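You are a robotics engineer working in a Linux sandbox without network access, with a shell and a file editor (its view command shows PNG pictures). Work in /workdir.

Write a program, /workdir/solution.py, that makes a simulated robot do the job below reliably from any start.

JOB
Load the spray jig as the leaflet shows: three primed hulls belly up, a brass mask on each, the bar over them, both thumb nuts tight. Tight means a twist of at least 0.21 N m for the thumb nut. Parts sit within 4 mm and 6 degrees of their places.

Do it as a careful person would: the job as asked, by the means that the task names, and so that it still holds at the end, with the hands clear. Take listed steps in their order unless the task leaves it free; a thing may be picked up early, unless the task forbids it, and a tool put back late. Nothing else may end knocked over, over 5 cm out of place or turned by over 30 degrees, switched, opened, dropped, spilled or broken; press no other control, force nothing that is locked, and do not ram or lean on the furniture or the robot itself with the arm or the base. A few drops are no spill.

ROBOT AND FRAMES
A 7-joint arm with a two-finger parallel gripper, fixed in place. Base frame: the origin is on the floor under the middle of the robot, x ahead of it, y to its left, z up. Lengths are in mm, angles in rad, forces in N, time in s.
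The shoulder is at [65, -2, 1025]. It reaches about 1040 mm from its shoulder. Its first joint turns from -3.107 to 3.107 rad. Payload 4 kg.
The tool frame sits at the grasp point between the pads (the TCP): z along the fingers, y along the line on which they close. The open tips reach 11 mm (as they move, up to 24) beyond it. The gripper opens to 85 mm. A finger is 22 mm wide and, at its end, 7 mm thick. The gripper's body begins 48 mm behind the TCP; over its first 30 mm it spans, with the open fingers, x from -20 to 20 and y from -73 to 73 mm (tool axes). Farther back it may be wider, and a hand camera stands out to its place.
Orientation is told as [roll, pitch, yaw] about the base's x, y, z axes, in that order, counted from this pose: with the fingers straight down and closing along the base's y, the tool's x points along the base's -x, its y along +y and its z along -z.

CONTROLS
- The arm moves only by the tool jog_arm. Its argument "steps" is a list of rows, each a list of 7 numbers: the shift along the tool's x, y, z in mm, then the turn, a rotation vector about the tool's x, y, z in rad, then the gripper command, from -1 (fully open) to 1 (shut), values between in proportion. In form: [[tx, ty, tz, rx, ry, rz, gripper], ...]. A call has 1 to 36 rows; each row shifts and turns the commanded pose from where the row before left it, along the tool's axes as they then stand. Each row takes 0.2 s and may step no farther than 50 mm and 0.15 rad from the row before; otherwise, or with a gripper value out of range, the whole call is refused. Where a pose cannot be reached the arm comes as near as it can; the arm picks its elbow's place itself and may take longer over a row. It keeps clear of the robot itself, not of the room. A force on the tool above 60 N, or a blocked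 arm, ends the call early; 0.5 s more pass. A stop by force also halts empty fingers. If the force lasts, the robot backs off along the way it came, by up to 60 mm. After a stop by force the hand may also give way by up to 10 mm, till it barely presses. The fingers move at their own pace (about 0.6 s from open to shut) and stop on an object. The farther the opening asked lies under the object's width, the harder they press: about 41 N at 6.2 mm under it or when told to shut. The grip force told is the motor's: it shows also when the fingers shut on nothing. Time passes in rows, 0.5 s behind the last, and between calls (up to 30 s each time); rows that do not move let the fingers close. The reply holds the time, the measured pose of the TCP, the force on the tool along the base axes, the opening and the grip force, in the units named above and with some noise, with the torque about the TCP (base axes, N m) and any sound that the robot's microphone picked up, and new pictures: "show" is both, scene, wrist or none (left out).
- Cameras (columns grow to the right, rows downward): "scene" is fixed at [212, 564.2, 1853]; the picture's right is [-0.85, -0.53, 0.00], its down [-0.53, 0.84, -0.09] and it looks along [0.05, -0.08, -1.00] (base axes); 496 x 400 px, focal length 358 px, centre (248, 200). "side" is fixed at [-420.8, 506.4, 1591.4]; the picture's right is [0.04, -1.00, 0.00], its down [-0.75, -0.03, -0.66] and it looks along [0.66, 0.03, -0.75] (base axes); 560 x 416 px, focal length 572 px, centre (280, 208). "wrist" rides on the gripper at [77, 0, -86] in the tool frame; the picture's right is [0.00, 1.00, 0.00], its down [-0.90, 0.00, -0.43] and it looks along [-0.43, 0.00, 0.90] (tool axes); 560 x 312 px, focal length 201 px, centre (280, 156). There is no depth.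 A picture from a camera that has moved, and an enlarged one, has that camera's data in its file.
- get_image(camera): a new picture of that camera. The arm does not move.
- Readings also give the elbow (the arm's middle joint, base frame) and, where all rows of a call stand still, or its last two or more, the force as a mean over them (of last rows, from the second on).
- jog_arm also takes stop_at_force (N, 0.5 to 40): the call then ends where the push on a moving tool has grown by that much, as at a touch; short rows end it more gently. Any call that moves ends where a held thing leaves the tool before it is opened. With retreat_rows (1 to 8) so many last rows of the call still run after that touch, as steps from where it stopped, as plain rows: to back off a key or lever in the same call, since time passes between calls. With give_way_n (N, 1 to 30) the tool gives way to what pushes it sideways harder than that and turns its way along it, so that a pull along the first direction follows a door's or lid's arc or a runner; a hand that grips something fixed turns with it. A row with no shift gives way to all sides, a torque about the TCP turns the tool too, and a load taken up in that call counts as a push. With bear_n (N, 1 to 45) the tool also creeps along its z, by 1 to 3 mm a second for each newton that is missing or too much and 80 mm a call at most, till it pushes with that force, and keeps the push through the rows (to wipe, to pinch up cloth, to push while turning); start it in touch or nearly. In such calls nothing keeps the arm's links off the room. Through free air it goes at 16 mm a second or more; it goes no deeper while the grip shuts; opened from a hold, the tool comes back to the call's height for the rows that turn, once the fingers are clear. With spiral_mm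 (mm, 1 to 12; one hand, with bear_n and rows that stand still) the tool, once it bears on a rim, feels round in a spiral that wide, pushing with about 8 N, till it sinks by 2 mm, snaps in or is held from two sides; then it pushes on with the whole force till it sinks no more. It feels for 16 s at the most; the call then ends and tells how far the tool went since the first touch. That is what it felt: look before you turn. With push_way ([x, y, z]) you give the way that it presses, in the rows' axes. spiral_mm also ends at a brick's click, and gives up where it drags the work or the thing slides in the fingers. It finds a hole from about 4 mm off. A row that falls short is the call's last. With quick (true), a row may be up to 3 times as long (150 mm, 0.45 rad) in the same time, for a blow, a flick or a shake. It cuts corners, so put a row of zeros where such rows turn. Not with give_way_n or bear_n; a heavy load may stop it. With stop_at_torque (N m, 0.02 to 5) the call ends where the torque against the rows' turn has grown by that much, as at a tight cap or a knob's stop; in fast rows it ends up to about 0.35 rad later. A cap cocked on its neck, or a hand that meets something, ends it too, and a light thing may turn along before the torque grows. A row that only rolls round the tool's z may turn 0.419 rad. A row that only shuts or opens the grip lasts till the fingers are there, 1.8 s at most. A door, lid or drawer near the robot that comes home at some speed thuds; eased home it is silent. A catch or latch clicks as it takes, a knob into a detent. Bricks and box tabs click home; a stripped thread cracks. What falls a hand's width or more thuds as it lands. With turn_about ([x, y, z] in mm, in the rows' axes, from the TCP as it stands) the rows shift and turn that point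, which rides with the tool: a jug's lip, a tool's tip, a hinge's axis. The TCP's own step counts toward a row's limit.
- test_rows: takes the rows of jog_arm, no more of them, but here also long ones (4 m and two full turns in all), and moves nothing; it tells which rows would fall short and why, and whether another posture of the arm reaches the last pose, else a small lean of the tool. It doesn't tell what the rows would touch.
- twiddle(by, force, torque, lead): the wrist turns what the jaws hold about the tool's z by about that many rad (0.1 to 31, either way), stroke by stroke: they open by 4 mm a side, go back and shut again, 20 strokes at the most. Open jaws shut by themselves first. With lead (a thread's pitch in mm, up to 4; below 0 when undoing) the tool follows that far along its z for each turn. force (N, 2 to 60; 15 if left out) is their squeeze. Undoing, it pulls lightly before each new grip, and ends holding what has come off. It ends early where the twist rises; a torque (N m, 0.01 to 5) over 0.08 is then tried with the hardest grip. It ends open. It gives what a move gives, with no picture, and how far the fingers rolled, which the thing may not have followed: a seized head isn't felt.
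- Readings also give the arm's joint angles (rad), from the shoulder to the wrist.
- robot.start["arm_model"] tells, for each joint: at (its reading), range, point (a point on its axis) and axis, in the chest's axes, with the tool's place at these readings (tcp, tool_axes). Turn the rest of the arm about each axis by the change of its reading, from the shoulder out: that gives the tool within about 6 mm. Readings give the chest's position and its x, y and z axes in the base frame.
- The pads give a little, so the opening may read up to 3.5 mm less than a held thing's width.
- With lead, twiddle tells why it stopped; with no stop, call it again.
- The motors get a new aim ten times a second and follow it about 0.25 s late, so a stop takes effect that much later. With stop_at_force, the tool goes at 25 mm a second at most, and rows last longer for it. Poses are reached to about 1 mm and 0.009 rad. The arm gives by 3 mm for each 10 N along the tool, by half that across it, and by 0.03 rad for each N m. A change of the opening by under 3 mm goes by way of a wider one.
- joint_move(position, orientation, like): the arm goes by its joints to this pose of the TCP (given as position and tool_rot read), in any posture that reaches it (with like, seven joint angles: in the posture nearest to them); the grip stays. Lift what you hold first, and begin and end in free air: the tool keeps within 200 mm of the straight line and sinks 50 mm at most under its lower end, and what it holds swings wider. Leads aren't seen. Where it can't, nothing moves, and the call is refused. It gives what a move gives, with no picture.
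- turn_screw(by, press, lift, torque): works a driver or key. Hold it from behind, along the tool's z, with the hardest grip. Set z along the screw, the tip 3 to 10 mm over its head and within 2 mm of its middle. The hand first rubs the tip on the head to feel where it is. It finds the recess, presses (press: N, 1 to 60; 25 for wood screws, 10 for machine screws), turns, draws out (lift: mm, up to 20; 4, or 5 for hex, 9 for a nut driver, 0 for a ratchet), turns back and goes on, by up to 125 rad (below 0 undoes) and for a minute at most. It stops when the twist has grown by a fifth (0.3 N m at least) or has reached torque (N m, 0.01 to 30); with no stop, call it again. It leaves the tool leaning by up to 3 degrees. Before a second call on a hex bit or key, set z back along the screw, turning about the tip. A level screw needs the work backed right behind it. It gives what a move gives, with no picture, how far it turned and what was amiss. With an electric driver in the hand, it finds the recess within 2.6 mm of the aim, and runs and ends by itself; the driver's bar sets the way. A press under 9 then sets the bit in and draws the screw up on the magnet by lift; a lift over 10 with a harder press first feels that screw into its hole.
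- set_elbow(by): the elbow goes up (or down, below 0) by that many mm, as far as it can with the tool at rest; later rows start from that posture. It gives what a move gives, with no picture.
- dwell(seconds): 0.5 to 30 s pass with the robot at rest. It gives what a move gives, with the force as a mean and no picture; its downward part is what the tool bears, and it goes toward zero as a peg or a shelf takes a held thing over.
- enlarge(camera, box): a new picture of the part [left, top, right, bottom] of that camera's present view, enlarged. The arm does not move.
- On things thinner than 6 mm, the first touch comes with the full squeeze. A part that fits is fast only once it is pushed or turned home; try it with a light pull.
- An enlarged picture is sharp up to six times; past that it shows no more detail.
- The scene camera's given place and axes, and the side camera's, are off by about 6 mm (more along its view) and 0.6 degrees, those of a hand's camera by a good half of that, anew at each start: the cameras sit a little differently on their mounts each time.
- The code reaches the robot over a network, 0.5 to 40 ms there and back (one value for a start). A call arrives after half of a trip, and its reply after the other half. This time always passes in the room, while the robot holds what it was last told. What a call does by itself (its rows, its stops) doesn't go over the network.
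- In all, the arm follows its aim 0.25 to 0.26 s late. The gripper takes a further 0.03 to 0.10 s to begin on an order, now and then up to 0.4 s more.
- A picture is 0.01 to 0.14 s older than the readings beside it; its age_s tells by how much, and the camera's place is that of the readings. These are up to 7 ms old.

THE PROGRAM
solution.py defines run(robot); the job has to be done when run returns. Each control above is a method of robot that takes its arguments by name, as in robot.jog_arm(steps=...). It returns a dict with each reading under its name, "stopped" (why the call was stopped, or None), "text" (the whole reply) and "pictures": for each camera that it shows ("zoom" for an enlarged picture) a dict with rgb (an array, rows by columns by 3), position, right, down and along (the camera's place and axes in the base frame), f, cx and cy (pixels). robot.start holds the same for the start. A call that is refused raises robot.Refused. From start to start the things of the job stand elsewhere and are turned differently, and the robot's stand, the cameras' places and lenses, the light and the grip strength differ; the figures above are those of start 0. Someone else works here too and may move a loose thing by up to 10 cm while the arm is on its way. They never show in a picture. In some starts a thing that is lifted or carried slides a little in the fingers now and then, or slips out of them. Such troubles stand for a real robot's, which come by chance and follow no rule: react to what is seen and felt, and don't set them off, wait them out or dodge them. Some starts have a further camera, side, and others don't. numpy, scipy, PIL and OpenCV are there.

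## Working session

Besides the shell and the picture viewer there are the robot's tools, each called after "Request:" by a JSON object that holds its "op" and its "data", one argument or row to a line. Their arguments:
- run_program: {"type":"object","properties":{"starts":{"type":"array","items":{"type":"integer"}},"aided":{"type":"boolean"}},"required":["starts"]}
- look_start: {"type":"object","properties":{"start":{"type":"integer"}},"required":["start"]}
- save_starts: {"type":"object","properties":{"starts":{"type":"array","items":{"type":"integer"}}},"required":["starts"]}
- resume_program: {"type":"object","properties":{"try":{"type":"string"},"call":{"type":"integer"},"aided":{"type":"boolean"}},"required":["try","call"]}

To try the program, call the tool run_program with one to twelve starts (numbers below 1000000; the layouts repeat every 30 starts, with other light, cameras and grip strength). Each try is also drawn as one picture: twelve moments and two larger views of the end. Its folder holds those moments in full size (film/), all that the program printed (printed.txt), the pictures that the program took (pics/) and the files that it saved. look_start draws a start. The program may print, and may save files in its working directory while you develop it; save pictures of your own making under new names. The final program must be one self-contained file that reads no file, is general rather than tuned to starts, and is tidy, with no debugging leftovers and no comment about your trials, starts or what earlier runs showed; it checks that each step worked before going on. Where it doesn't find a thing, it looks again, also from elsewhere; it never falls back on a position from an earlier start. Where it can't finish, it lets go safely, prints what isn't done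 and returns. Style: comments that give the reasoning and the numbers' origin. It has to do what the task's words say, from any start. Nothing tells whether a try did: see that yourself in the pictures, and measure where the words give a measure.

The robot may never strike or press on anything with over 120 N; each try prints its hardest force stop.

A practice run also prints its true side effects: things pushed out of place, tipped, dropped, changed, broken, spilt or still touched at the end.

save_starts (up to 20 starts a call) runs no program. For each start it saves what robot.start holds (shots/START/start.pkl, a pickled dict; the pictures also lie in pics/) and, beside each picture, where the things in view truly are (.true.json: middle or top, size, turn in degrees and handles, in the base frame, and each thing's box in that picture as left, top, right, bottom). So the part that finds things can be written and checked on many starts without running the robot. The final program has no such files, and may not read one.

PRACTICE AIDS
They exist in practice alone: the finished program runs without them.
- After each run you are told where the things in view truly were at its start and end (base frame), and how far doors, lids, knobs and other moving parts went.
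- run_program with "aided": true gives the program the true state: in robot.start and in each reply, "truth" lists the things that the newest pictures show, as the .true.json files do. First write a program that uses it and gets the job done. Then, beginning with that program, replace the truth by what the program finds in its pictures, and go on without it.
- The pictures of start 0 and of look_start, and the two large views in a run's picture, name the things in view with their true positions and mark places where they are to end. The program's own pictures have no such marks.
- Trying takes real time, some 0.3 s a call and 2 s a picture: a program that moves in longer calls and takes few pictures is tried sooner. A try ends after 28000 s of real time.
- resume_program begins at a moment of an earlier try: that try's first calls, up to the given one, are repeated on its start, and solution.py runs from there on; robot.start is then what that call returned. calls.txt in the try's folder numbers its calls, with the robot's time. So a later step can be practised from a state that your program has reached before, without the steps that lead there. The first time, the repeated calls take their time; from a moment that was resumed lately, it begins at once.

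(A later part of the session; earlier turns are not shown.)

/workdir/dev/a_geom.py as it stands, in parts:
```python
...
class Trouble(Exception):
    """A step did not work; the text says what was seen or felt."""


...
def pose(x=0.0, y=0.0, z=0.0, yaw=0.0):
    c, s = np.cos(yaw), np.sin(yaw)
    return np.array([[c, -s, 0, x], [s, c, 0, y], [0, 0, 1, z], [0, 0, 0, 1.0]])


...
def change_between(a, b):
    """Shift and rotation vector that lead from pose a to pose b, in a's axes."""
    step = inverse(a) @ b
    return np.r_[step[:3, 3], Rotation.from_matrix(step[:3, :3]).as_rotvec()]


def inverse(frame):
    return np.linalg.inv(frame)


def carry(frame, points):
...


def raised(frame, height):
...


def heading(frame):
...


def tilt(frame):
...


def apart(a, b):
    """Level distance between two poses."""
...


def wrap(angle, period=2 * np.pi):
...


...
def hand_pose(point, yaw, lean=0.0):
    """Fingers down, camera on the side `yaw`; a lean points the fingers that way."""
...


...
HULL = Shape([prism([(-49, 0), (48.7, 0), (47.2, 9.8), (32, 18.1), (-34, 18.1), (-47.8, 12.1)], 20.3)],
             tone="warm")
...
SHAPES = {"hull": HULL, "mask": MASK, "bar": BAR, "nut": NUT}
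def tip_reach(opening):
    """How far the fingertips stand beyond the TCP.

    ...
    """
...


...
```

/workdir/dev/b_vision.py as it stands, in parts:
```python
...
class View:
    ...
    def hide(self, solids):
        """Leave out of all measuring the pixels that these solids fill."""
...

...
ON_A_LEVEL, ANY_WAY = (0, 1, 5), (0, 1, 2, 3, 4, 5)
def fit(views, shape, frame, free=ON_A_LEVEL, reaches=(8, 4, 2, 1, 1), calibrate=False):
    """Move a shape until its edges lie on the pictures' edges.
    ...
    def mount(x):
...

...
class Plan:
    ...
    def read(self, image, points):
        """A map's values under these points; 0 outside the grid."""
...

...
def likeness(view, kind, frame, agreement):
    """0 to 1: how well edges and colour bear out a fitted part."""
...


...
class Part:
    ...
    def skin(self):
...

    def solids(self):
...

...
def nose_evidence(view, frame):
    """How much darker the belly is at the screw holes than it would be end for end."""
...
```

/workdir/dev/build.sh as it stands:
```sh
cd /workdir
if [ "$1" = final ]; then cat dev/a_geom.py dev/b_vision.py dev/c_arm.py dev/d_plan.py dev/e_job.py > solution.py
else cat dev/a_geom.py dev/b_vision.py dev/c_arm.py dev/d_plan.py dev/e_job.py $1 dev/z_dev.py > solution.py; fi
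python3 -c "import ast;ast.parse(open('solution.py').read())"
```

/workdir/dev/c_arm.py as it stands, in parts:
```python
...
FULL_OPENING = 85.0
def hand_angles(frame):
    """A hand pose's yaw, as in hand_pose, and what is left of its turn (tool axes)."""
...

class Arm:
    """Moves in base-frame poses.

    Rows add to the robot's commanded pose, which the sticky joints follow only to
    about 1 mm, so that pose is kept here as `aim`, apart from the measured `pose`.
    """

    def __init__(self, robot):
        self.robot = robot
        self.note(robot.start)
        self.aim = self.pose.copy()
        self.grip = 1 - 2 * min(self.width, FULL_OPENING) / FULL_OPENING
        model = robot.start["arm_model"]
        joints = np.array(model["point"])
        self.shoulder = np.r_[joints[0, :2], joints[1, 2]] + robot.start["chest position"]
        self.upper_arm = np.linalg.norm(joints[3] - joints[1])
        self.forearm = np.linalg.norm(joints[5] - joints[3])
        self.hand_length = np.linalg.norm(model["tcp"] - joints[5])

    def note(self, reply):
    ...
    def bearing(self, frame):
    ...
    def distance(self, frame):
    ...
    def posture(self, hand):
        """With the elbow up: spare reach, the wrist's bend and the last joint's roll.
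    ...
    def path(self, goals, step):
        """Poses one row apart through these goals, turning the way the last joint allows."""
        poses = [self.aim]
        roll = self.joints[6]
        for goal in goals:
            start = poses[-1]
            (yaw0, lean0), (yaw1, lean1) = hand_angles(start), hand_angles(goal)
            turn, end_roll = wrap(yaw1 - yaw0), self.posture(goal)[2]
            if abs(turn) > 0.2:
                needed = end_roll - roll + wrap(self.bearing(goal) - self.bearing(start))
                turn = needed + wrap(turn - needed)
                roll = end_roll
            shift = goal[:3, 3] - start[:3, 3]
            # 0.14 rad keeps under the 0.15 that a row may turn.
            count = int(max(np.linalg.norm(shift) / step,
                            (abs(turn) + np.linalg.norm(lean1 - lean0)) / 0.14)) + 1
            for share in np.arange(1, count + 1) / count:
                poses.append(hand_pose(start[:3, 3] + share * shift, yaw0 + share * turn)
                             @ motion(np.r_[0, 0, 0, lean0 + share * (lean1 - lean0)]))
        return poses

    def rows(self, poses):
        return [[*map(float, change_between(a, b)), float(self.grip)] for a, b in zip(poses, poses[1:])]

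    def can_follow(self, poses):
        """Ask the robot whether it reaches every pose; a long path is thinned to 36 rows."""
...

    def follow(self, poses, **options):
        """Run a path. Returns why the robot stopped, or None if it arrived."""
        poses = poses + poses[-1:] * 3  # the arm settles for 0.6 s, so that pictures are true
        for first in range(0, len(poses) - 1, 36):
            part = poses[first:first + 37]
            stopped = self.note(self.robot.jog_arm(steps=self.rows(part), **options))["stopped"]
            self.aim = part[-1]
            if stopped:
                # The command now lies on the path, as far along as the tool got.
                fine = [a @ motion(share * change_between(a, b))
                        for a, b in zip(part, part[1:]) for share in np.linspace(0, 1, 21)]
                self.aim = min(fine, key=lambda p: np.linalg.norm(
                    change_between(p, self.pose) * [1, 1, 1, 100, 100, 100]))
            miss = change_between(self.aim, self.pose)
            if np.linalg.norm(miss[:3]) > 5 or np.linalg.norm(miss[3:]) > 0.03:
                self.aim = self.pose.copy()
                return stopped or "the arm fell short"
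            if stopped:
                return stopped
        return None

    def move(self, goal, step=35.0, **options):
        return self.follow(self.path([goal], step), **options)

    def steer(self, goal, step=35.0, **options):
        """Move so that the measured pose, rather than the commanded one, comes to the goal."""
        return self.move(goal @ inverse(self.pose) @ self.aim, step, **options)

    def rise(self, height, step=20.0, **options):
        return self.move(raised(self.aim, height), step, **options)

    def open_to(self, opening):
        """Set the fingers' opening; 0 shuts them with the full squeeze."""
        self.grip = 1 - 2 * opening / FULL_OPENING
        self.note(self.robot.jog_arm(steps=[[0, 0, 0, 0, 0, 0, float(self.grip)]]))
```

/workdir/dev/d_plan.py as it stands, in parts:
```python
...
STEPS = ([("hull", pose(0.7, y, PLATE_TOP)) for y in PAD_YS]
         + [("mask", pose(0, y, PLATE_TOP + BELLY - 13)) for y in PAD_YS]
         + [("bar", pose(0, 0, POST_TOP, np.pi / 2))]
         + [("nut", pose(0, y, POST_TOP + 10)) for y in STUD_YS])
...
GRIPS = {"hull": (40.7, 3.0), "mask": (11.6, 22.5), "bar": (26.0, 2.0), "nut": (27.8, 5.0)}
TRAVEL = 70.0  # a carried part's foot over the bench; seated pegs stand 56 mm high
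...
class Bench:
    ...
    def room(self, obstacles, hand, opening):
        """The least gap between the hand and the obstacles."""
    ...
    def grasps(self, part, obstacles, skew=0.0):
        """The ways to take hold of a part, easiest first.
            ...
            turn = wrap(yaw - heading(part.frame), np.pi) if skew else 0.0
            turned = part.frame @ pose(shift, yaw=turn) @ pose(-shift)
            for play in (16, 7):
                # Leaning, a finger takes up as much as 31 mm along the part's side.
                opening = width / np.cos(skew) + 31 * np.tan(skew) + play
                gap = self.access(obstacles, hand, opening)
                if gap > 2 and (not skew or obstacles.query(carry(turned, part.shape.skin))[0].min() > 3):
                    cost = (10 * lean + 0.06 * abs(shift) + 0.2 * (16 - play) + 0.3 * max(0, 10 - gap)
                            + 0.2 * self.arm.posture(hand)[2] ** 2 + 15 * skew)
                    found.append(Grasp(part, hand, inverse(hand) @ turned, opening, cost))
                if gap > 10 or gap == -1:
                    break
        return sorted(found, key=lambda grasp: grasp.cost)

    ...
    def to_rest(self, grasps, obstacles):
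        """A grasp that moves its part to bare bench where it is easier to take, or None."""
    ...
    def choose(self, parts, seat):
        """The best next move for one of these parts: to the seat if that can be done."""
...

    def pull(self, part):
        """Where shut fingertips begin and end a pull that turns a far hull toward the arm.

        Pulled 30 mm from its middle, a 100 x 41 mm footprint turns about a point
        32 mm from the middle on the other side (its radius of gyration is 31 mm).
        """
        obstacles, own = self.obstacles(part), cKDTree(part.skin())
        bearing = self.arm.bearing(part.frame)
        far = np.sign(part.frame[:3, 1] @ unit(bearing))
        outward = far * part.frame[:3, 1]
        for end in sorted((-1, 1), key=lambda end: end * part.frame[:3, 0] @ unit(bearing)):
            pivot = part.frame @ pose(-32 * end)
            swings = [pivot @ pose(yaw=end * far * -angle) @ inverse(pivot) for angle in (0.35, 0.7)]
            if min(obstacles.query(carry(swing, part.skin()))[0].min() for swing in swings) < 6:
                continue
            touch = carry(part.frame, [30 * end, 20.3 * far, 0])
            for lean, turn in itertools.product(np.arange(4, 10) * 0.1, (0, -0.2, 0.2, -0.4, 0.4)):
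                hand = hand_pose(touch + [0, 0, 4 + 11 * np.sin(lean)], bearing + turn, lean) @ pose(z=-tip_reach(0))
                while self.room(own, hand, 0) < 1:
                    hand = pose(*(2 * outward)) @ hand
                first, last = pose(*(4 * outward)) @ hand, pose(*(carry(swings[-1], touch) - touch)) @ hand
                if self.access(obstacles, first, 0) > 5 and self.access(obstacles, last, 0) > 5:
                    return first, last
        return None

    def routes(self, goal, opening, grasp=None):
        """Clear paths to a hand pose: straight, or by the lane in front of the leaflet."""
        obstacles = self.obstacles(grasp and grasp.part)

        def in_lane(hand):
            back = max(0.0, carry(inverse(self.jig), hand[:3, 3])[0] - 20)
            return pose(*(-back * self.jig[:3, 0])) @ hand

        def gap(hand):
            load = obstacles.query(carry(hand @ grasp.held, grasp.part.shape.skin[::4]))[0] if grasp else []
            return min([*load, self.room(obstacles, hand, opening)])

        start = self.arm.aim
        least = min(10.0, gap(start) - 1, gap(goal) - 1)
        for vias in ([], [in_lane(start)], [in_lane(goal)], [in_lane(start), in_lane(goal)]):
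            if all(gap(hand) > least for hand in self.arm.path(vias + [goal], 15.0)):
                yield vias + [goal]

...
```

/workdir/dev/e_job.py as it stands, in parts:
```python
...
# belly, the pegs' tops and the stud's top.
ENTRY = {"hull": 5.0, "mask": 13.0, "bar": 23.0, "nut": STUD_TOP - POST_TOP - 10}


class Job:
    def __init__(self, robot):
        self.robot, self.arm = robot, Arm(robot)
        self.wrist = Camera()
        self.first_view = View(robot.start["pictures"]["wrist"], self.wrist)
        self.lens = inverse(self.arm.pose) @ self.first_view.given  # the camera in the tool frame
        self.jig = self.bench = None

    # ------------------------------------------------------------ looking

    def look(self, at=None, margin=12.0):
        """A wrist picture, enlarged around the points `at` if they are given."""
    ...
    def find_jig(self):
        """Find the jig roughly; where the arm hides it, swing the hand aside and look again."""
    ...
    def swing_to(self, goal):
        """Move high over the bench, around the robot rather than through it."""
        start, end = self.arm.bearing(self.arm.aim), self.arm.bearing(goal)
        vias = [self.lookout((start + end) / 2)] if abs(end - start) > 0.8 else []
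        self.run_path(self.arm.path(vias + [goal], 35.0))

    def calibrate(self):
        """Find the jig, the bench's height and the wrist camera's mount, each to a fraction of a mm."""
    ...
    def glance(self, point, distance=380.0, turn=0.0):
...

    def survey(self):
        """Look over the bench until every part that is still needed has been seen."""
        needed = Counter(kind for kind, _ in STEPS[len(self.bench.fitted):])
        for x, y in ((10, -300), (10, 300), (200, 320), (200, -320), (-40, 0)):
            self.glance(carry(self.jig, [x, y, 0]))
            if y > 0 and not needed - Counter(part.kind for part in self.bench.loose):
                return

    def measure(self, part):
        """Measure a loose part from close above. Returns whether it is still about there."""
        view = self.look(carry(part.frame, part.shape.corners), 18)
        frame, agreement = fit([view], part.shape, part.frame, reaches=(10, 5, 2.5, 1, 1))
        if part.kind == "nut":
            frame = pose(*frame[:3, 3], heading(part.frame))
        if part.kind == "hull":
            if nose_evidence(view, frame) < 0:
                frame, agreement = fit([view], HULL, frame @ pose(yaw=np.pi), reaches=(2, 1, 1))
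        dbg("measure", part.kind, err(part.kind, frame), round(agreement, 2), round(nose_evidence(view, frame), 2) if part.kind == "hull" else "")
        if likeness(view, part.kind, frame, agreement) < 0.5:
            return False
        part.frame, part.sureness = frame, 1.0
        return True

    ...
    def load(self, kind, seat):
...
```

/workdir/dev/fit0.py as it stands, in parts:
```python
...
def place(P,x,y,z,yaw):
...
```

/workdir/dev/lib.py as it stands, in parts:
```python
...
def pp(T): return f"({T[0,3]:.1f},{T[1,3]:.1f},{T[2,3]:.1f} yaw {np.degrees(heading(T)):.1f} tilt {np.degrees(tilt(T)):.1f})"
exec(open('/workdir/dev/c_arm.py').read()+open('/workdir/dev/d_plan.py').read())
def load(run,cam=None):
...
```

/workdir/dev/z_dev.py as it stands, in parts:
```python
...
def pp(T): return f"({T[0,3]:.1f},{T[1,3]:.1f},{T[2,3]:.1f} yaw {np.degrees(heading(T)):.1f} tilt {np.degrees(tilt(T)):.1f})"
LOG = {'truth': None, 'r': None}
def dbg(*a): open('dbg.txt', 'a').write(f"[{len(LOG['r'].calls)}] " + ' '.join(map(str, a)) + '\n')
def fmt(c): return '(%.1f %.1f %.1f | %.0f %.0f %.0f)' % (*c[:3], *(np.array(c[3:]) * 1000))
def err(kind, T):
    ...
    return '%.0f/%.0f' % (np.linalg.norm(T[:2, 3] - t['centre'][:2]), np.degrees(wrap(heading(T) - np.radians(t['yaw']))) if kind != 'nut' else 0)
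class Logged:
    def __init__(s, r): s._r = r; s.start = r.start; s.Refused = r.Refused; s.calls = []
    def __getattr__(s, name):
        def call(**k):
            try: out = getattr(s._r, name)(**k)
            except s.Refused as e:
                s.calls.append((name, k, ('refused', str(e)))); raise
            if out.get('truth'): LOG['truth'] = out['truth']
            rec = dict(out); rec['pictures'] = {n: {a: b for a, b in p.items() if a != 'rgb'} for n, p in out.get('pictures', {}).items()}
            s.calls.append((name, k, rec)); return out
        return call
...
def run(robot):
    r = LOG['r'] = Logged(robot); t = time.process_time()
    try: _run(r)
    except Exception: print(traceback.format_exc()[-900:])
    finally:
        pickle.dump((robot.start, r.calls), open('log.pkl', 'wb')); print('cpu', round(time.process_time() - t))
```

```bash
cd /workdir && cat > solution.py <<'E'
import numpy as np
def run(robot):
    def nut():
        r=robot.get_image(camera='wrist'); p=np.array(last['position'])
        ts=[t for t in r['truth'] if t['name'].endswith('nut')]
        t=min(ts,key=lambda t:np.linalg.norm(np.array(t['centre'])-p)); return t['yaw']
    last=robot.start
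    for k in range(7):
        last=robot.twiddle(by=20,force=15,torque=0.3,lead=1.25)
        if last['stopped']: break
    print(nut(),last['position'],last['width'])
    last=robot.jog_arm(steps=[[0,0,0,0,0,0,1]])
    for k in range(26):
        T=[last['torque'][2]]+[robot.get_image(camera='scene')['torque'][2] if 0 else robot.jog_arm(steps=[[0,0,0,0,0,0.001,1]])['torque'][2] for _ in range(10)]
        print(k,round(np.degrees(last['tool_rot'][2])),round(np.mean(T),2),round(np.std(T),2),last['width'],last['grip_force'],nut(),[v for a,v in last.items() if 'sound' in a or 'hear' in a])
        if abs(np.mean(T))>0.9: break
        last=robot.jog_arm(steps=[[0,0,0,0,0,0.02,1]]*3)
    robot.jog_arm(steps=[[0,0,0,0,0,0,0]])
    robot.jog_arm(steps=[[0,0,-20,0,0,0,0]]*3)
E
```

```text
(no output)
```

Request:
{"op": "resume_program", "data": {
  "try": "012_start2",
  "call": 250,
  "aided": true
}}

```text
start 2: the program ran to its end; ended at 823 s after 319 calls; force stops 0; side effects: none; picture: runs/015_start2/film.png
truly, at the start (base frame, mm): primed hull middle [276.0, 339.0, 749.0], turned 107.0 degrees; brass belly mask middle [666.0, -24.0, 761.0], turned -39.0 degrees; primed hull middle [343.0, 431.0, 749.0], turned 46.0 degrees; brass belly mask middle [771.0, 12.0, 761.0], turned 154.0 degrees; primed hull middle [480.0, 574.0, 749.0], turned -151.0 degrees; brass belly mask middle [898.0, 158.0, 761.0], turned 35.0 degrees; clamp bar middle [444.0, 153.0, 745.0], turned 128.0 degrees; thumb nut middle [403.0, 379.0, 749.0], turned 11.0 degrees; thumb nut middle [684.0, -130.0, 749.0], turned 98.0 degrees; side slide middle [174.0, 469.0, 750.0], turned -40.0 degrees; side slide middle [270.0, 564.0, 750.0], turned -49.0 degrees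; spray jig leaflet middle [717.0, 335.0, 873.0], turned -45.0 degrees; hull core insert middle [138.0, 555.0, 756.0], turned 129.0 degrees
truly, at the end (base frame, mm): primed hull middle [567.0, 185.0, 761.0], turned 45.0 degrees; brass belly mask middle [612.0, 137.0, 774.0], turned 45.0 degrees; primed hull middle [613.0, 138.0, 761.0], turned 45.0 degrees; brass belly mask middle [566.0, 184.0, 774.0], turned -136.0 degrees; primed hull middle [520.0, 231.0, 761.0], turned 45.0 degrees; brass belly mask middle [519.0, 230.0, 774.0], turned -135.0 degrees; clamp bar middle [566.0, 184.0, 778.0], turned 135.0 degrees; thumb nut middle [403.0, 379.0, 749.0], turned 11.0 degrees; thumb nut middle [648.0, 102.0, 792.0], turned 174.0 degrees; spray jig leaflet middle [717.0, 335.0, 873.0], turned -45.0 degrees
-171.0 [647.6, 101.8, 814.6] 41.8
0 -35 0.08 0.09 27.1 36.0 -171.0 []
1 -39 0.22 0.1 27.7 36.1 -173.0 []
2 -43 0.26 0.1 27.7 36.0 -176.0 []
3 -47 0.26 0.13 27.7 35.6 -179.0 []
4 -51 0.23 0.13 28.1 36.2 179.0 []
5 -55 0.23 0.09 28.1 36.0 178.0 []
6 -59 0.19 0.13 28.3 36.3 178.0 []
7 -63 0.14 0.08 28.3 35.5 177.0 []
8 -68 0.03 0.09 28.3 35.9 177.0 []
9 -72 0.02 0.09 27.7 36.2 177.0 []
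10 -76 0.01 0.11 27.6 35.9 177.0 []
11 -79 0.22 0.1 27.6 35.9 177.0 []
12 -83 0.26 0.14 28.2 35.3 176.0 []
13 -87 0.25 0.12 28.2 36.1 176.0 []
14 -91 0.18 0.11 28.4 36.4 175.0 []
15 -96 0.11 0.12 28.4 36.4 175.0 []
16 -100 0.0 0.09 28.2 35.8 175.0 []
17 -104 -0.07 0.12 28.2 35.6 175.0 []
18 -108 0.08 0.11 27.4 36.1 175.0 []
19 -112 0.3 0.08 27.4 36.1 175.0 []
20 -116 0.27 0.15 28.0 35.8 174.0 []
21 -120 0.23 0.15 28.0 35.7 174.0 []
22 -124 0.13 0.15 28.3 36.2 174.0 []
23 -128 0.12 0.12 28.3 35.7 173.0 []
24 -132 0.03 0.13 28.3 35.9 173.0 []
25 -137 -0.08 0.12 27.9 36.1 174.0 []
```

```bash
cd /workdir && cat > solution.py <<'E'
import numpy as np
def run(robot):
    def nut():
        r=robot.get_image(camera='wrist'); p=np.array(last['position'])
        ts=[t for t in r['truth'] if t['name'].endswith('nut')]
        t=min(ts,key=lambda t:np.linalg.norm(np.array(t['centre'])-p)); return t['yaw'],t['centre'][2]
    last=robot.start
    for k in range(7):
        last=robot.twiddle(by=20,force=15,torque=0.05,lead=1.25)
        print(last['fingers rolled'],last['stopped'],nut(),last['position'][2],last['width'])
        if last['stopped']: break
    last=robot.jog_arm(steps=[[0,0,(last['position'][2]-809.5)/3,0,0,0,0]]*3)
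    last=robot.jog_arm(steps=[[0,0,0,0,0,0,1]])
    for k in range(16):
        T=[last['torque'][2]]+[robot.jog_arm(steps=[[0,0,0,0,0,0.002,1]])['torque'][2] for _ in range(8)]
        print(k,round(np.degrees(last['tool_rot'][2])),round(np.mean(T),2),round(np.std(T),2),last['width'],last['position'][2],nut())
        if abs(np.mean(T))>0.45: break
        last=robot.jog_arm(steps=[[0,0,0,0,0,0.03,1]]*3)
    for tq in (0.3,0.3,0.45,0.45,0.6,0.6):
        last=robot.twiddle(by=2,force=60,torque=tq,lead=0.01)
        print(tq,last['fingers rolled'],last['strokes'],last['stopped'],nut(),last['position'][2],last['width'],last['t'])
    robot.jog_arm(steps=[[0,0,-20,0,0,0,0]]*3)
E
```

```text
(no output)
```

Request:
{"op": "resume_program", "data": {
  "try": "012_start2",
  "call": 250,
  "aided": true
}}

```text
start 2: the program ran to its end; ended at 855 s after 183 calls; force stops 0; side effects: none; picture: runs/016_start2/film.png
truly, at the start (base frame, mm): primed hull middle [276.0, 339.0, 749.0], turned 107.0 degrees; brass belly mask middle [666.0, -24.0, 761.0], turned -39.0 degrees; primed hull middle [343.0, 431.0, 749.0], turned 46.0 degrees; brass belly mask middle [771.0, 12.0, 761.0], turned 154.0 degrees; primed hull middle [480.0, 574.0, 749.0], turned -151.0 degrees; brass belly mask middle [898.0, 158.0, 761.0], turned 35.0 degrees; clamp bar middle [444.0, 153.0, 745.0], turned 128.0 degrees; thumb nut middle [403.0, 379.0, 749.0], turned 11.0 degrees; thumb nut middle [684.0, -130.0, 749.0], turned 98.0 degrees; side slide middle [174.0, 469.0, 750.0], turned -40.0 degrees; side slide middle [270.0, 564.0, 750.0], turned -49.0 degrees; spray jig leaflet middle [717.0, 335.0, 873.0], turned -45.0 degrees; hull core insert middle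 [138.0, 555.0, 756.0], turned 129.0 degrees
truly, at the end (base frame, mm): primed hull middle [566.0, 185.0, 761.0], turned 45.0 degrees; brass belly mask middle [612.0, 137.0, 774.0], turned 45.0 degrees; primed hull middle [612.0, 138.0, 761.0], turned 45.0 degrees; brass belly mask middle [565.0, 184.0, 774.0], turned -135.0 degrees; primed hull middle [520.0, 231.0, 761.0], turned 45.0 degrees; brass belly mask middle [519.0, 230.0, 774.0], turned -135.0 degrees; clamp bar middle [566.0, 184.0, 778.0], turned 135.0 degrees; thumb nut middle [403.0, 379.0, 749.0], turned 11.0 degrees; thumb nut middle [648.0, 102.0, 792.0], turned 171.0 degrees; spray jig leaflet middle [717.0, 335.0, 873.0], turned -45.0 degrees
17.977 None (159.0, 797.0) 820.3 41.8
12.741 None (149.0, 794.0) 818.5 41.8
9.442 None (-32.0, 793.0) 817.4 41.8
1.658 the twist at the wrist rose to the torque asked for (-149.0, 792.0) 817.4 41.8
0 -14 0.01 0.05 27.2 809.2 (-150.0, 792.0)
1 -19 0.12 0.05 27.2 809.2 (-156.0, 792.0)
2 -25 0.09 0.06 27.2 809.1 (-161.0, 792.0)
3 -31 0.2 0.07 27.2 809.1 (-167.0, 792.0)
4 -37 0.2 0.06 27.2 809.1 (-172.0, 792.0)
5 -43 0.25 0.13 27.5 809.1 (-177.0, 792.0)
6 -49 0.31 0.16 27.5 809.1 (179.0, 792.0)
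7 -55 0.26 0.13 27.9 809.0 (177.0, 792.0)
8 -61 0.2 0.1 28.5 808.9 (176.0, 792.0)
9 -67 0.13 0.11 28.5 809.0 (176.0, 792.0)
10 -74 -0.01 0.1 28.1 809.0 (176.0, 792.0)
11 -79 0.23 0.11 27.1 809.2 (176.0, 792.0)
12 -85 0.3 0.11 27.9 809.3 (175.0, 792.0)
13 -91 0.2 0.11 27.9 809.0 (175.0, 792.0)
14 -97 0.13 0.09 28.6 809.2 (175.0, 792.0)
15 -104 0.0 0.13 27.8 809.2 (175.0, 792.0)
0.3 0.017 2 the twist at the wrist rose to the torque asked for (175.0, 792.0) 807.9 41.1 755.3
0.3 0.0 2 the twist at the wrist rose to the torque asked for (175.0, 792.0) 807.9 41.1 767.6
0.45 0.541 4 the twist at the wrist rose to the torque asked for (174.0, 792.0) 807.4 41.6 798.1
0.45 0.977 3 the twist at the wrist rose to the torque asked for (174.0, 792.0) 807.3 41.2 822.6
0.6 0.524 2 the twist at the wrist rose to the torque asked for (173.0, 792.0) 807.1 41.2 836.8
0.6 2.007 3 None (171.0, 792.0) 807.0 41.7 854.2
```

```bash
cd /workdir && python3 - <<'E'
import re
s=open('dev/c_arm.py').read()
s=s.replace('''    """Moves in base-frame poses.

    Rows add to the robot's commanded pose, which the sticky joints follow only to
    about 1 mm, so that pose is kept here as `aim`, apart from the measured `pose`.
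    """
''','''    """Moves in base-frame poses.

    Every path begins at the measured pose, so the 1 mm by which a move may miss
    does not add up, and a repeated move takes most of it out.
    """
''')
s=s.replace("        self.aim = self.pose.copy()\n        self.grip","        self.grip")
s=s.replace("poses = [self.aim]","poses = [self.pose]")
a=s.index("    def follow(self")
s=s[:a]+'''    def follow(self, poses, **options):
        """Run a path. Returns why the robot stopped, or None if it arrived."""
        poses = poses + poses[-1:] * 3  # the arm settles for 0.6 s, so that pictures are true
        for first in range(0, len(poses) - 1, 36):
            part = poses[first:first + 37]
            if self.jog(self.rows(part), **options)["stopped"]:
                return self.reply["stopped"]
            miss = change_between(part[-1], self.pose)
            if np.linalg.norm(miss[:3]) > 12 or np.linalg.norm(miss[3:]) > 0.06:
                return "the arm fell short"
        return None

    def jog(self, rows, **options):
        return self.note(self.robot.jog_arm(steps=rows, **options))

    def move(self, goal, step=35.0, **options):
        return self.follow(self.path([goal], step), **options)

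    def rise(self, height, step=20.0, **options):
        return self.move(raised(self.pose, height), step, **options)

    def roll(self, angle):
        """Turn clockwise, seen from above, about the tool's own axis."""
        count = int(abs(angle) / 0.3) + 1
        return self.jog([[0, 0, 0, 0, 0, float(angle / count), self.grip]] * count)

    def open_to(self, opening):
        """Set the fingers' opening; 0 shuts them with the full squeeze."""
        self.grip = float(1 - 2 * opening / FULL_OPENING)
        self.jog([[0, 0, 0, 0, 0, 0, self.grip]])

    def feel_round(self):
        """Bear straight down with 10 N and feel for a hole in a spiral of 4 mm."""
        self.jog([[0, 0, 0, 0, 0, 0, self.grip]] * 3, bear_n=10, spiral_mm=4,
                 push_way=[float(-v) for v in self.pose[2, :3]])
'''
s=s.replace("self.grip = 1 - 2 * min(self.width, FULL_OPENING) / FULL_OPENING","self.grip = float(1 - 2 * min(self.width, FULL_OPENING) / FULL_OPENING)")
s=s.replace("float(self.grip)] for a, b","self.grip] for a, b")
open('dev/c_arm.py','w').write(s)
s=open('dev/d_plan.py').read()
s=s.replace("self.arm.aim","self.arm.pose")
open('dev/d_plan.py','w').write(s)
E
ls shots/*/pics/*side.png | wc -l; ls shots | wc -l
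python3 - <<'E'
import pickle,glob,numpy as np
for f in sorted(glob.glob('/workdir/runs/*/log.pkl')):
    try: s,c=pickle.load(open(f,'rb'))
    except Exception as e: continue
    g=[r['grip_force'] for n,k,r in c if isinstance(r,dict) and r.get('grip_force',0)>20]
    print(f.split('/')[-2],np.median(g) if g else None,list(s['pictures']))
E
```

```text
30
30
008_start1 28.6 ['scene', 'wrist', 'side']
008_start13 30.3 ['scene', 'wrist', 'side']
008_start2 26.6 ['scene', 'wrist', 'side']
008_start21 21.8 ['scene', 'wrist', 'side']
008_start7 29.4 ['scene', 'wrist', 'side']
008_start9 29.8 ['scene', 'wrist', 'side']
009_start16 38.6 ['scene', 'wrist', 'side']
010_start16 None ['scene', 'wrist', 'side']
011_start16 38.7 ['scene', 'wrist', 'side']
012_start1 38.8 ['scene', 'wrist', 'side']
012_start14 24.6 ['scene', 'wrist', 'side']
012_start2 35.7 ['scene', 'wrist', 'side']
012_start3 31.7 ['scene', 'wrist', 'side']
```

```bash
cd /workdir && python3 - <<'E'
s=open('dev/e_job.py').read()
s=s.replace("self.arm.bearing(self.arm.aim)","self.arm.bearing(self.arm.pose)")
s=s.replace("        self.jig = self.bench = None\n","        self.jig = self.bench = None\n        self.grasp = None  # the grasp that the fingers are shut in\n")
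a=s.index("    def measure(self, part):")
s=s[:a]+'''    def close_up(self, part, frame, margin=12.0):
        """An enlarged picture of a part at a pose, without the parts that it would blend into."""
        view = self.look(carry(frame, part.shape.corners), margin)
        view.hide([solid for other in self.bench.loose + self.bench.fitted
                   if other is not part and other.shape.tone == part.shape.tone for solid in other.solids()])
        return view

    def measure(self, part):
        """Measure a loose part from close above. Returns whether it is still about there."""
        view = self.look(carry(part.frame, part.shape.corners), 18)
        frame, agreement = fit([view], part.shape, part.frame, reaches=(10, 5, 2.5, 1, 1))
        if part.kind == "nut":
            frame = pose(*frame[:3, 3], heading(part.frame))
        if part.kind == "hull" and nose_evidence(view, frame) < 0:
            frame, agreement = fit([view], HULL, frame @ pose(yaw=np.pi), reaches=(2, 1, 1))
        dbg("measure", part.kind, err(part.kind, frame), round(agreement, 2), round(nose_evidence(view, frame), 2) if part.kind == "hull" else "")
        if likeness(view, part.kind, frame, agreement) < 0.5:
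            return False
        part.frame, part.sureness = frame, 1.0
        return True

    def see_held(self, grasp):
        """Measure how a part lies in the fingers."""
        part, expected = grasp.part, self.arm.pose @ grasp.held
        view = self.close_up(part, expected)
        x, y, z = self.arm.pose[:3, :3].T
        ways = np.array([[*x, 0, 0, 0], [*y, 0, 0, 0], [*z, 0, 0, 0], [0, 0, 0, *y], [0, 0, 0, *expected[:3, 2]]]).T
        slid, slid_agreement = fit([view], part.shape, expected, ways, (6, 3, 1.5, 1, 1))
        frame, agreement = fit([view], part.shape, expected, ON_A_LEVEL, (4, 2, 1, 1))
        dbg("held", fmt(change_between(expected, frame)), round(agreement, 2), fmt(change_between(expected, slid)), round(slid_agreement, 2), "true", off(part.kind, expected), "w", self.arm.width)
        LOG.setdefault("held", []).append((len(LOG["r"].calls), part.kind, expected, self.wrist.mount.copy(), [(p.kind, p.frame) for p in self.bench.loose + self.bench.fitted if p is not part]))
        if slid_agreement > agreement + 0.2:
            frame, agreement = slid, slid_agreement
        if agreement < 0.6:
            raise Trouble(f"the {part.kind} does not lie in the fingers as it should")
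        if part.kind == "nut":
            frame = frame @ pose(yaw=heading(expected) - heading(frame))
        grasp.held = inverse(self.arm.pose) @ frame

    # ------------------------------------------------------------ moving

    def run_path(self, path, **options):
        stopped = self.arm.follow(path, **options)
        if stopped:
            raise Trouble(stopped)

    def go(self, goal, step=35.0):
        self.run_path(self.arm.path([goal], step))

    def travel(self, goal):
        for goals in self.bench.routes(goal, self.arm.width, self.grasp):
            path = self.arm.path(goals, 25.0 if self.grasp else 35.0)
            if self.arm.can_follow(path):
                return self.run_path(path)
            dbg("cannot follow", len(goals))
        raise Trouble("there is no clear way for the hand")

    def at_travel_height(self, place):
        return raised(place, self.jig[2, 3] + TRAVEL - place[2, 3])

    # ------------------------------------------------------------ handling

    def hover(self, part, hand, opening):
        """Bring the hand over a pose at a part. Returns the part's shift, or None if it is far."""
        before, above = part.frame, raised(hand, TRAVEL)
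        # Wide open, the fingers hide less of the part.
        wide = self.bench.room(self.bench.obstacles(part), above, FULL_OPENING) > 15
        self.arm.open_to(FULL_OPENING if wide else opening)
        self.travel(above)
        if not self.measure(part):
            self.bench.loose.remove(part)
            self.glance(before[:3, 3])
            return None
        if apart(before, part.frame) > 8 or abs(wrap(heading(part.frame) - heading(before))) > 0.1:
            return None
        self.arm.open_to(opening)
        return part.frame @ inverse(before)

    def pull_round(self, part, first, last):
        shift = self.hover(part, first, 0)
        if shift is not None:
            if not self.arm.move(shift @ first, 5, stop_at_force=6):
                self.arm.move(shift @ last, 4, stop_at_force=12)
                self.arm.move(shift @ pose(*((first - last)[:3, 3] / 6)) @ last, 4)
            self.arm.rise(TRAVEL)
            self.glance(part.frame[:3, 3])

    def approach(self, kind, seat):
        """Bring the hand over a part that is to be moved next. Returns the grasp, freshly measured."""
        bench, surveys = self.bench, 0
        for _ in range(12):
            parts = [part for part in bench.loose if part.kind == kind]
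            grasp = bench.choose(parts, seat)
            pull = None if grasp or kind != "hull" else next(filter(None, map(bench.pull, parts)), None)
            if not grasp and not pull and surveys:
                grasp = bench.make_room(parts)
            if grasp:
                dbg("plan", grasp.part.kind, f"D{self.arm.distance(grasp.part.frame):.0f} lean {np.pi - tilt(grasp.hand):.1f} cost {grasp.cost:.1f}", grasp.final)
                shift = self.hover(grasp.part, grasp.hand, grasp.opening)
                if shift is not None:
                    grasp.hand = shift @ grasp.hand
                    return grasp
            elif pull:
                dbg("pull")
                self.pull_round(*pull)
            elif surveys < 2:
                self.survey(turn=0.7 * surveys)
                surveys += 1
            else:
                break
        raise Stuck(f"the {kind} is out of the hand's reach" if parts else f"no further {kind} was found")

    def take(self, grasp):
        arm, kind = self.arm, grasp.part.kind
        for height in (12, 0):
            if arm.move(raised(grasp.hand, height), 5, stop_at_force=6):
                raise Trouble(f"the fingers met something beside the {kind}")
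        arm.open_to(0)
        if abs(arm.width - GRIPS[kind][0]) > 4:
            raise Trouble(f"the fingers shut to {arm.width:.0f} mm, which is not the {kind}")
        self.see_held(grasp)
        grasp.part.frame, self.grasp = arm.pose @ grasp.held, grasp
        self.go(raised(arm.pose, TRAVEL), 12)

    def align(self, grasp, place):
        """Steer a held part to a pose in free air, until its corners are within 0.6 mm sideways."""
        corners = grasp.part.shape.corners
        for _ in range(4):
            self.arm.move(place @ inverse(grasp.held), 3, stop_at_force=4)
            if np.abs(carry(self.arm.pose @ grasp.held, corners) - carry(place, corners))[:, :2].max() < 0.6:
                break

    def lower(self, grasp, place, entry):
        """Bring a held part down on a place till it bears. Returns how far above it stopped."""
        arm = self.arm
        self.travel(self.at_travel_height(place) @ inverse(grasp.held))
        self.go(raised(place, entry + 12) @ inverse(grasp.held), 10)
        self.see_held(grasp)
        self.align(grasp, raised(place, entry + 3))
        stopped = arm.move(raised(place, -8) @ inverse(grasp.held), 2, stop_at_force=4)
        dbg("  down", fmt(change_between(place, arm.pose @ grasp.held)), str(stopped)[:60])
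        if arm.width < GRIPS[grasp.part.kind][0] - 4:
            raise Trouble(f"the {grasp.part.kind} left the fingers")
        return (arm.pose @ grasp.held)[2, 3] - place[2, 3]

    def seat(self, grasp):
        """Put a held part on its seat; its height there tells whether it went in."""
        arm, kind = self.arm, grasp.part.kind
        for _ in range(2):
            height = self.lower(grasp, grasp.place, ENTRY[kind])
            if kind == "nut":
                return self.screw_on(grasp)
            if height > 2:
                arm.feel_round()
                height = (arm.pose @ grasp.held)[2, 3] - grasp.place[2, 3]
                dbg("  felt", fmt(change_between(grasp.place, arm.pose @ grasp.held)), arm.reply["stopped"], arm.reply["text"].split("chest axes")[1].split("\\n")[1:])
            if height <= 2:
                return
            self.go(self.at_travel_height(arm.pose @ grasp.held) @ inverse(grasp.held), 5)
        raise Trouble(f"the {kind} stops {height:.0f} mm above its seat")

    def screw_on(self, grasp):
        """Run a nut down its stud and tighten it."""
        arm = self.arm
        # About 10 mm of a 1.25 mm thread take three calls of 16 rad each.
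        for _ in range(6):
            reply = arm.note(self.robot.twiddle(by=20, force=15, torque=0.3, lead=1.25))
            dbg("twiddle", reply["fingers rolled"], reply["stopped"], reply["position"])
            if reply["stopped"]:
                break
        self.grasp = None
        twist = self.tighten(grasp.place)
        if twist < TIGHT:
            raise Stuck(f"a nut holds only {twist:.2f} N m")

    def tighten(self, place):
        """Turn a nut on with the full squeeze until the fingers slip. Returns the twist that it held.

        The torque reading scatters by 0.1 N m while the fingers grip, so twiddle may
        stop too soon, and here only means of several readings count. The fingers slip
        over a corner of the ten-sided knob at about 0.3 N m, which spares the thread.
        """
        arm = self.arm
        arm.open_to(GRIPS["nut"][0] + 10)
        arm.roll(arm.joints[6] - 0.7)  # the last joint runs down while tightening
        self.go(hand_pose(carry(place, [0, 0, 4 + tip_reach(GRIPS["nut"][0])]), hand_angles(arm.pose)[0]), 3)
        arm.open_to(0)
        torques = [arm.roll(0.02)["torque"][2] for _ in range(65)]  # two of the knob's sides
        means = np.convolve(torques, np.ones(7) / 7, "valid")
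        dbg("   twist", means[::4].round(2), "grip", arm.reply["grip_force"], arm.width)
        return means.max()

    def let_go(self, kind):
        self.grasp = None
        self.arm.open_to(max(self.arm.width, GRIPS[kind][0]) + 8)
        self.arm.rise(TRAVEL, 10)

    def put_down(self, grasp, place):
        self.lower(grasp, place, 0.0)
        self.let_go(grasp.part.kind)
        grasp.part.frame = place

    def recover(self, grasp):
        """After a mishap, put back what is still held and look at what lies where."""
        part, bench = grasp.part, self.bench
        if self.grasp and self.arm.width > GRIPS[part.kind][0] - 4:
            self.put_down(grasp, part.frame)
            return
        spot = (self.arm.pose @ grasp.held)[:3, 3] * [1, 1, 0] + [0, 0, self.jig[2, 3]]
        self.let_go(part.kind)
        bench.loose.remove(part)
        self.glance(spot)

    def load(self, kind, seat):
        for _ in range(10):
            grasp = self.approach(kind, seat)
            part = grasp.part
            try:
                self.take(grasp)
                if not grasp.final:
                    self.put_down(grasp, grasp.place)
                    continue
                self.seat(grasp)
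            except Trouble as trouble:
                dbg("TROUBLE", trouble, self.arm.width, pp(inverse(self.jig) @ self.arm.pose))
                self.recover(grasp)
                continue
            self.let_go(kind)
            part.frame = grasp.place
            view = self.look(carry(part.frame, part.shape.corners))
            frame, agreement = fit([view], part.shape, part.frame, ON_A_LEVEL, (4, 2, 1, 1))
            dbg("  put", fmt(change_between(part.frame, frame)), round(agreement, 2), "true", off(kind, part.frame))
            self.bench.loose.remove(part)
            self.bench.fitted.append(part)
            return
        raise Stuck("gave up")


def run(robot):
    job = Job(robot)
    job.find_jig()
    job.calibrate()
    job.survey()
    for kind, seat in STEPS:
        job.load(kind, job.jig @ seat)
    job.glance(job.jig[:3, 3], 300)
'''
s=s.replace('''    def survey(self):''','''    def survey(self, turn=0.0):''').replace("self.glance(carry(self.jig, [x, y, 0]))","self.glance(carry(self.jig, [x, y, 0]), turn=turn * np.sign(y))")
s=s.replace('''ENTRY = {''','''ENTRY = {''').replace('''

class Job:''','''
TIGHT = 0.21  # N m, from the job


class Job:''')
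open('dev/e_job.py','w').write(s)

s=open('dev/a_geom.py').read()
s=s.replace('''    """A step did not work; the text says what was seen or felt."""
''','''    """A step did not work and may be tried again; the text says what was seen or felt."""


class Stuck(Exception):
    """The job cannot go on."""
''')
open('dev/a_geom.py','w').write(s)

s=open('dev/d_plan.py').read()
s=s.replace("                    return first, last\n","                    return part, first, last\n")
s=s.replace('''    def pull(self, part):''','''    def make_room(self, parts):
        """A move for a loose part that lies within a finger's reach of one of these, or None."""
        for part, other in itertools.product(parts, self.loose):
            if other is not part and cKDTree(other.skin()).query(part.skin())[0].min() < 20:
                obstacles = self.obstacles(other)
                grasp = self.to_rest(self.grasps(other, obstacles), obstacles)
                if grasp:
                    return grasp
        return None

    def pull(self, part):''')
s=s.replace('''        """Where shut fingertips begin and end a pull that turns a far hull toward the arm.
''','''        """(part, first pose, last pose) for shut fingertips that turn a far hull toward the arm.
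''')
# a crosswise grip shows both ends of a mask
s=s.replace('''                            + 0.2 * self.arm.posture(hand)[2] ** 2 + 15 * skew)
''','''                            + 0.2 * self.arm.posture(hand)[2] ** 2 + 15 * skew)
                    if part.kind == "mask":  # held crosswise, it shows both its ends to the camera
                        cost += 3 * np.cos(yaw - heading(part.frame)) ** 2
''')
open('dev/d_plan.py','w').write(s)

s=open('dev/z_dev.py').read()
s=s.replace("class Logged:",'''def off(kind, T):
    ts = [t for t in (LOG['truth'] or []) if t['name'].endswith(kind)]
    if not ts: return '?'
    c = carry(T, [0, 0, SHAPES[kind].size[2] / 2])
    t = min(ts, key=lambda t: np.linalg.norm(c - t['centre']))
    d = T[:3, :3].T @ (t['centre'] - c)
    return '(%.1f %.1f %.1f yaw %.0f tilt %s)' % (*d, np.degrees(wrap(np.radians(t['yaw']) - heading(T), np.pi)) if kind != 'nut' else t['yaw'], t.get('tilt'))
class Logged:''')
s=s.replace("pickle.dump((robot.start, r.calls), open('log.pkl', 'wb'));","pickle.dump((robot.start, r.calls), open('log.pkl', 'wb')); pickle.dump(LOG.get('held'), open('held.pkl', 'wb'));")
open('dev/z_dev.py','w').write(s)
E
sh dev/build.sh && wc -l solution.py
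```

```text
1322 solution.py
```

Request:
{"op": "run_program", "data": {
  "starts": [1,3,14,15,4,5],
  "aided": true
}}

```text
start 1: the program ran to its end; ended at 791 s after 407 calls; force stops 0; side effects: none; picture: runs/017_start1/film.png
truly, at the start (base frame, mm): primed hull middle [797.0, 468.0, 749.0], turned -98.0 degrees; brass belly mask middle [543.0, -114.0, 761.0], turned 64.0 degrees; primed hull middle [547.0, 512.0, 749.0], turned 71.0 degrees; brass belly mask middle [638.0, -137.0, 761.0], turned -92.0 degrees; primed hull middle [617.0, 384.0, 749.0], turned -70.0 degrees; brass belly mask middle [752.0, -152.0, 761.0], turned -161.0 degrees; clamp bar middle [508.0, 126.0, 745.0], turned -91.0 degrees; thumb nut middle [535.0, 294.0, 749.0], turned -172.0 degrees; thumb nut middle [711.0, 67.0, 749.0], turned -21.0 degrees
truly, at the end (base frame, mm): primed hull middle [630.0, 196.0, 761.0], turned 0.0 degrees; brass belly mask middle [630.0, 64.0, 774.0], turned -180.0 degrees; primed hull middle [630.0, 65.0, 761.0], turned 0.0 degrees; brass belly mask middle [630.0, 130.0, 774.0], turned 0.0 degrees; primed hull middle [630.0, 131.0, 761.0], turned 0.0 degrees; brass belly mask middle [630.0, 196.0, 774.0], turned 1.0 degrees; clamp bar middle [630.0, 130.0, 778.0], turned -90.0 degrees; thumb nut middle [630.0, 246.0, 792.0], turned -17.0 degrees; thumb nut middle [719.0, 264.0, 754.0], turned -156.0 degrees; spray jig leaflet middle [839.0, 170.0, 873.0], turned -94.0 degrees
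cpu 83

start 3: the program ran to its end; ended at 214 s after 113 calls; force stops 0; side effects: none; picture: runs/017_start3/film.png
truly, at the start (base frame, mm): primed hull middle [156.0, 557.0, 749.0], turned -40.0 degrees; brass belly mask middle [692.0, 227.0, 761.0], turned -139.0 degrees; primed hull middle [253.0, 707.0, 749.0], turned -38.0 degrees; brass belly mask middle [596.0, 319.0, 761.0], turned -44.0 degrees; primed hull middle [340.0, 786.0, 749.0], turned -99.0 degrees; brass belly mask middle [633.0, 373.0, 761.0], turned -46.0 degrees; clamp bar middle [353.0, 356.0, 745.0], turned -33.0 degrees; thumb nut middle [233.0, 481.0, 749.0], turned -138.0 degrees; thumb nut middle [590.0, 253.0, 749.0], turned -114.0 degrees; side slide middle [33.0, 751.0, 750.0], turned -40.0 degrees
truly, at the end (base frame, mm): primed hull middle [471.0, 420.0, 761.0], turned 45.0 degrees; brass belly mask middle [692.0, 227.0, 761.0], turned -139.0 degrees; primed hull middle [425.0, 467.0, 761.0], turned 45.0 degrees; brass belly mask middle [596.0, 319.0, 761.0], turned -44.0 degrees; primed hull middle [340.0, 786.0, 749.0], turned -99.0 degrees; brass belly mask middle [633.0, 373.0, 761.0], turned -46.0 degrees; clamp bar middle [353.0, 356.0, 745.0], turned -33.0 degrees; thumb nut middle [233.0, 481.0, 749.0], turned -138.0 degrees; thumb nut middle [590.0, 253.0, 749.0], turned -114.0 degrees; side slide middle [33.0, 751.0, 750.0], turned -40.0 degrees; side slide middle [129.0, 847.0, 750.0], turned -49.0 degrees; spray jig leaflet middle [575.0, 618.0, 873.0], turned -45.0 degrees; hull core insert middle [-4.0, 838.0, 756.0], turned 129.0 degrees; brass gate block middle [78.0, 919.0, 753.0], turned -35.0 degrees
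Traceback (most recent call last):
  File "solution.py", line 1319, in run
    try: _run(r)
         ~~~~^^^
  File "solution.py", line 1283, in run
    job.load(kind, job.jig @ seat)
    ~~~~~~~~^^^^^^^^^^^^^^^^^^^^^^
  File "solution.py", line 1254, in load
    grasp = self.approach(kind, seat)
  File "solution.py", line 1149, in approach
    raise Stuck(f"the {kind} is out of the hand's reach" if parts else f"no further {kind} was found")
<run_path>.Stuck: the hull is out of the hand's reach

cpu 58

start 14: the program ran to its end; ended at 1003 s after 456 calls; force stops 0; side effects: none; picture: runs/017_start14/film.png
truly, at the start (base frame, mm): primed hull middle [486.0, 303.0, 749.0], turned 79.0 degrees; brass belly mask middle [528.0, -157.0, 761.0], turned 135.0 degrees; primed hull middle [656.0, 361.0, 749.0], turned 59.0 degrees; brass belly mask middle [580.0, -70.0, 761.0], turned -6.0 degrees; primed hull middle [835.0, 357.0, 749.0], turned -72.0 degrees; brass belly mask middle [713.0, -239.0, 761.0], turned 151.0 degrees; clamp bar middle [479.0, 39.0, 745.0], turned -94.0 degrees; thumb nut middle [421.0, 323.0, 749.0], turned 65.0 degrees; thumb nut middle [575.0, -251.0, 749.0], turned -165.0 degrees; spray jig leaflet middle [786.0, 70.0, 873.0], turned -91.0 degrees
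truly, at the end (base frame, mm): primed hull middle [581.0, 80.0, 761.0], turned 1.0 degrees; brass belly mask middle [580.0, 14.0, 774.0], turned 180.0 degrees; primed hull middle [580.0, 14.0, 761.0], turned 0.0 degrees; brass belly mask middle [580.0, 80.0, 774.0], turned -179.0 degrees; primed hull middle [581.0, 146.0, 761.0], turned 0.0 degrees; brass belly mask middle [580.0, 146.0, 774.0], turned -180.0 degrees; clamp bar middle [579.0, 80.0, 778.0], turned -90.0 degrees; thumb nut middle [580.0, 196.0, 792.0], turned 4.0 degrees; thumb nut middle [580.0, -36.0, 792.0], turned 118.0 degrees; spray jig leaflet middle [786.0, 70.0, 873.0], turned -91.0 degrees
cpu 108

start 15: the program ran to its end; ended at 938 s after 506 calls; force stops 0; side effects: none; picture: runs/017_start15/film.png
truly, at the start (base frame, mm): primed hull middle [193.0, 607.0, 749.0], turned -179.0 degrees; brass belly mask middle [579.0, 246.0, 761.0], turned -173.0 degrees; primed hull middle [316.0, 660.0, 749.0], turned 169.0 degrees; brass belly mask middle [716.0, 264.0, 761.0], turned 142.0 degrees; primed hull middle [344.0, 814.0, 749.0], turned -11.0 degrees; brass belly mask middle [854.0, 383.0, 761.0], turned 13.0 degrees; clamp bar middle [417.0, 398.0, 745.0], turned -47.0 degrees; thumb nut middle [312.0, 406.0, 749.0], turned -45.0 degrees; thumb nut middle [650.0, 352.0, 749.0], turned -159.0 degrees
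truly, at the end (base frame, mm): primed hull middle [495.0, 467.0, 761.0], turned 45.0 degrees; brass belly mask middle [495.0, 467.0, 774.0], turned -135.0 degrees; primed hull middle [542.0, 420.0, 761.0], turned 45.0 degrees; brass belly mask middle [543.0, 420.0, 774.0], turned 45.0 degrees; primed hull middle [448.0, 513.0, 761.0], turned 45.0 degrees; brass belly mask middle [448.0, 513.0, 774.0], turned -135.0 degrees; clamp bar middle [496.0, 467.0, 778.0], turned -45.0 degrees; thumb nut middle [577.0, 385.0, 792.0], turned -92.0 degrees; thumb nut middle [648.0, 355.0, 749.0], turned -160.0 degrees; spray jig leaflet middle [630.0, 596.0, 873.0], turned -41.0 degrees
Traceback (most recent call last):
  File "solution.py", line 1319, in run
    try: _run(r)
         ~~~~^^^
  File "solution.py", line 1283, in run
    job.load(kind, job.jig @ seat)
    ~~~~~~~~^^^^^^^^^^^^^^^^^^^^^^
  File "solution.py", line 1274, in load
    raise Stuck("gave up")
<run_path>.Stuck: gave up

cpu 104

start 4: the program ran to its end; ended at 1114 s after 541 calls; force stops 0; side effects: none; picture: runs/017_start4/film.png
truly, at the start (base frame, mm): primed hull middle [1.0, 637.0, 749.0], turned 134.0 degrees; brass belly mask middle [429.0, 188.0, 761.0], turned -23.0 degrees; primed hull middle [178.0, 629.0, 749.0], turned 119.0 degrees; brass belly mask middle [588.0, 269.0, 761.0], turned -40.0 degrees; primed hull middle [185.0, 811.0, 749.0], turned -24.0 degrees; brass belly mask middle [643.0, 354.0, 761.0], turned -13.0 degrees; clamp bar middle [203.0, 400.0, 745.0], turned -55.0 degrees; thumb nut middle [104.0, 569.0, 749.0], turned 96.0 degrees; thumb nut middle [510.0, 227.0, 749.0], turned 63.0 degrees
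truly, at the end (base frame, mm): primed hull middle [365.0, 385.0, 761.0], turned 45.0 degrees; brass belly mask middle [318.0, 432.0, 774.0], turned 45.0 degrees; primed hull middle [318.0, 431.0, 761.0], turned 45.0 degrees; brass belly mask middle [365.0, 385.0, 774.0], turned 45.0 degrees; primed hull middle [271.0, 478.0, 761.0], turned 45.0 degrees; brass belly mask middle [271.0, 478.0, 774.0], turned 45.0 degrees; clamp bar middle [318.0, 431.0, 778.0], turned -45.0 degrees; thumb nut middle [400.0, 349.0, 792.0], turned 11.0 degrees; thumb nut middle [236.0, 513.0, 792.0], turned 73.0 degrees; spray jig leaflet middle [454.0, 585.0, 873.0], turned -48.0 degrees
cpu 99

start 5: the program ran to its end; ended at 932 s after 403 calls; force stops 0; side effects: none; picture: runs/017_start5/film.png
truly, at the start (base frame, mm): primed hull middle [357.0, 795.0, 749.0], turned 41.0 degrees; brass belly mask middle [783.0, 339.0, 761.0], turned -48.0 degrees; primed hull middle [142.0, 557.0, 749.0], turned 33.0 degrees; brass belly mask middle [578.0, 95.0, 761.0], turned 18.0 degrees; primed hull middle [294.0, 577.0, 749.0], turned -140.0 degrees; brass belly mask middle [581.0, 266.0, 761.0], turned -137.0 degrees; clamp bar middle [328.0, 320.0, 745.0], turned -50.0 degrees; thumb nut middle [271.0, 463.0, 749.0], turned -4.0 degrees; thumb nut middle [636.0, 223.0, 749.0], turned 157.0 degrees
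truly, at the end (base frame, mm): primed hull middle [378.0, 443.0, 761.0], turned 45.0 degrees; brass belly mask middle [377.0, 442.0, 774.0], turned 45.0 degrees; primed hull middle [472.0, 350.0, 761.0], turned 45.0 degrees; brass belly mask middle [424.0, 396.0, 774.0], turned 45.0 degrees; primed hull middle [425.0, 396.0, 761.0], turned 45.0 degrees; brass belly mask middle [471.0, 349.0, 774.0], turned -135.0 degrees; clamp bar middle [424.0, 396.0, 778.0], turned -45.0 degrees; thumb nut middle [342.0, 478.0, 792.0], turned -144.0 degrees; thumb nut middle [506.0, 314.0, 792.0], turned 126.0 degrees; spray jig leaflet middle [575.0, 547.0, 873.0], turned -45.0 degrees
cpu 70
```

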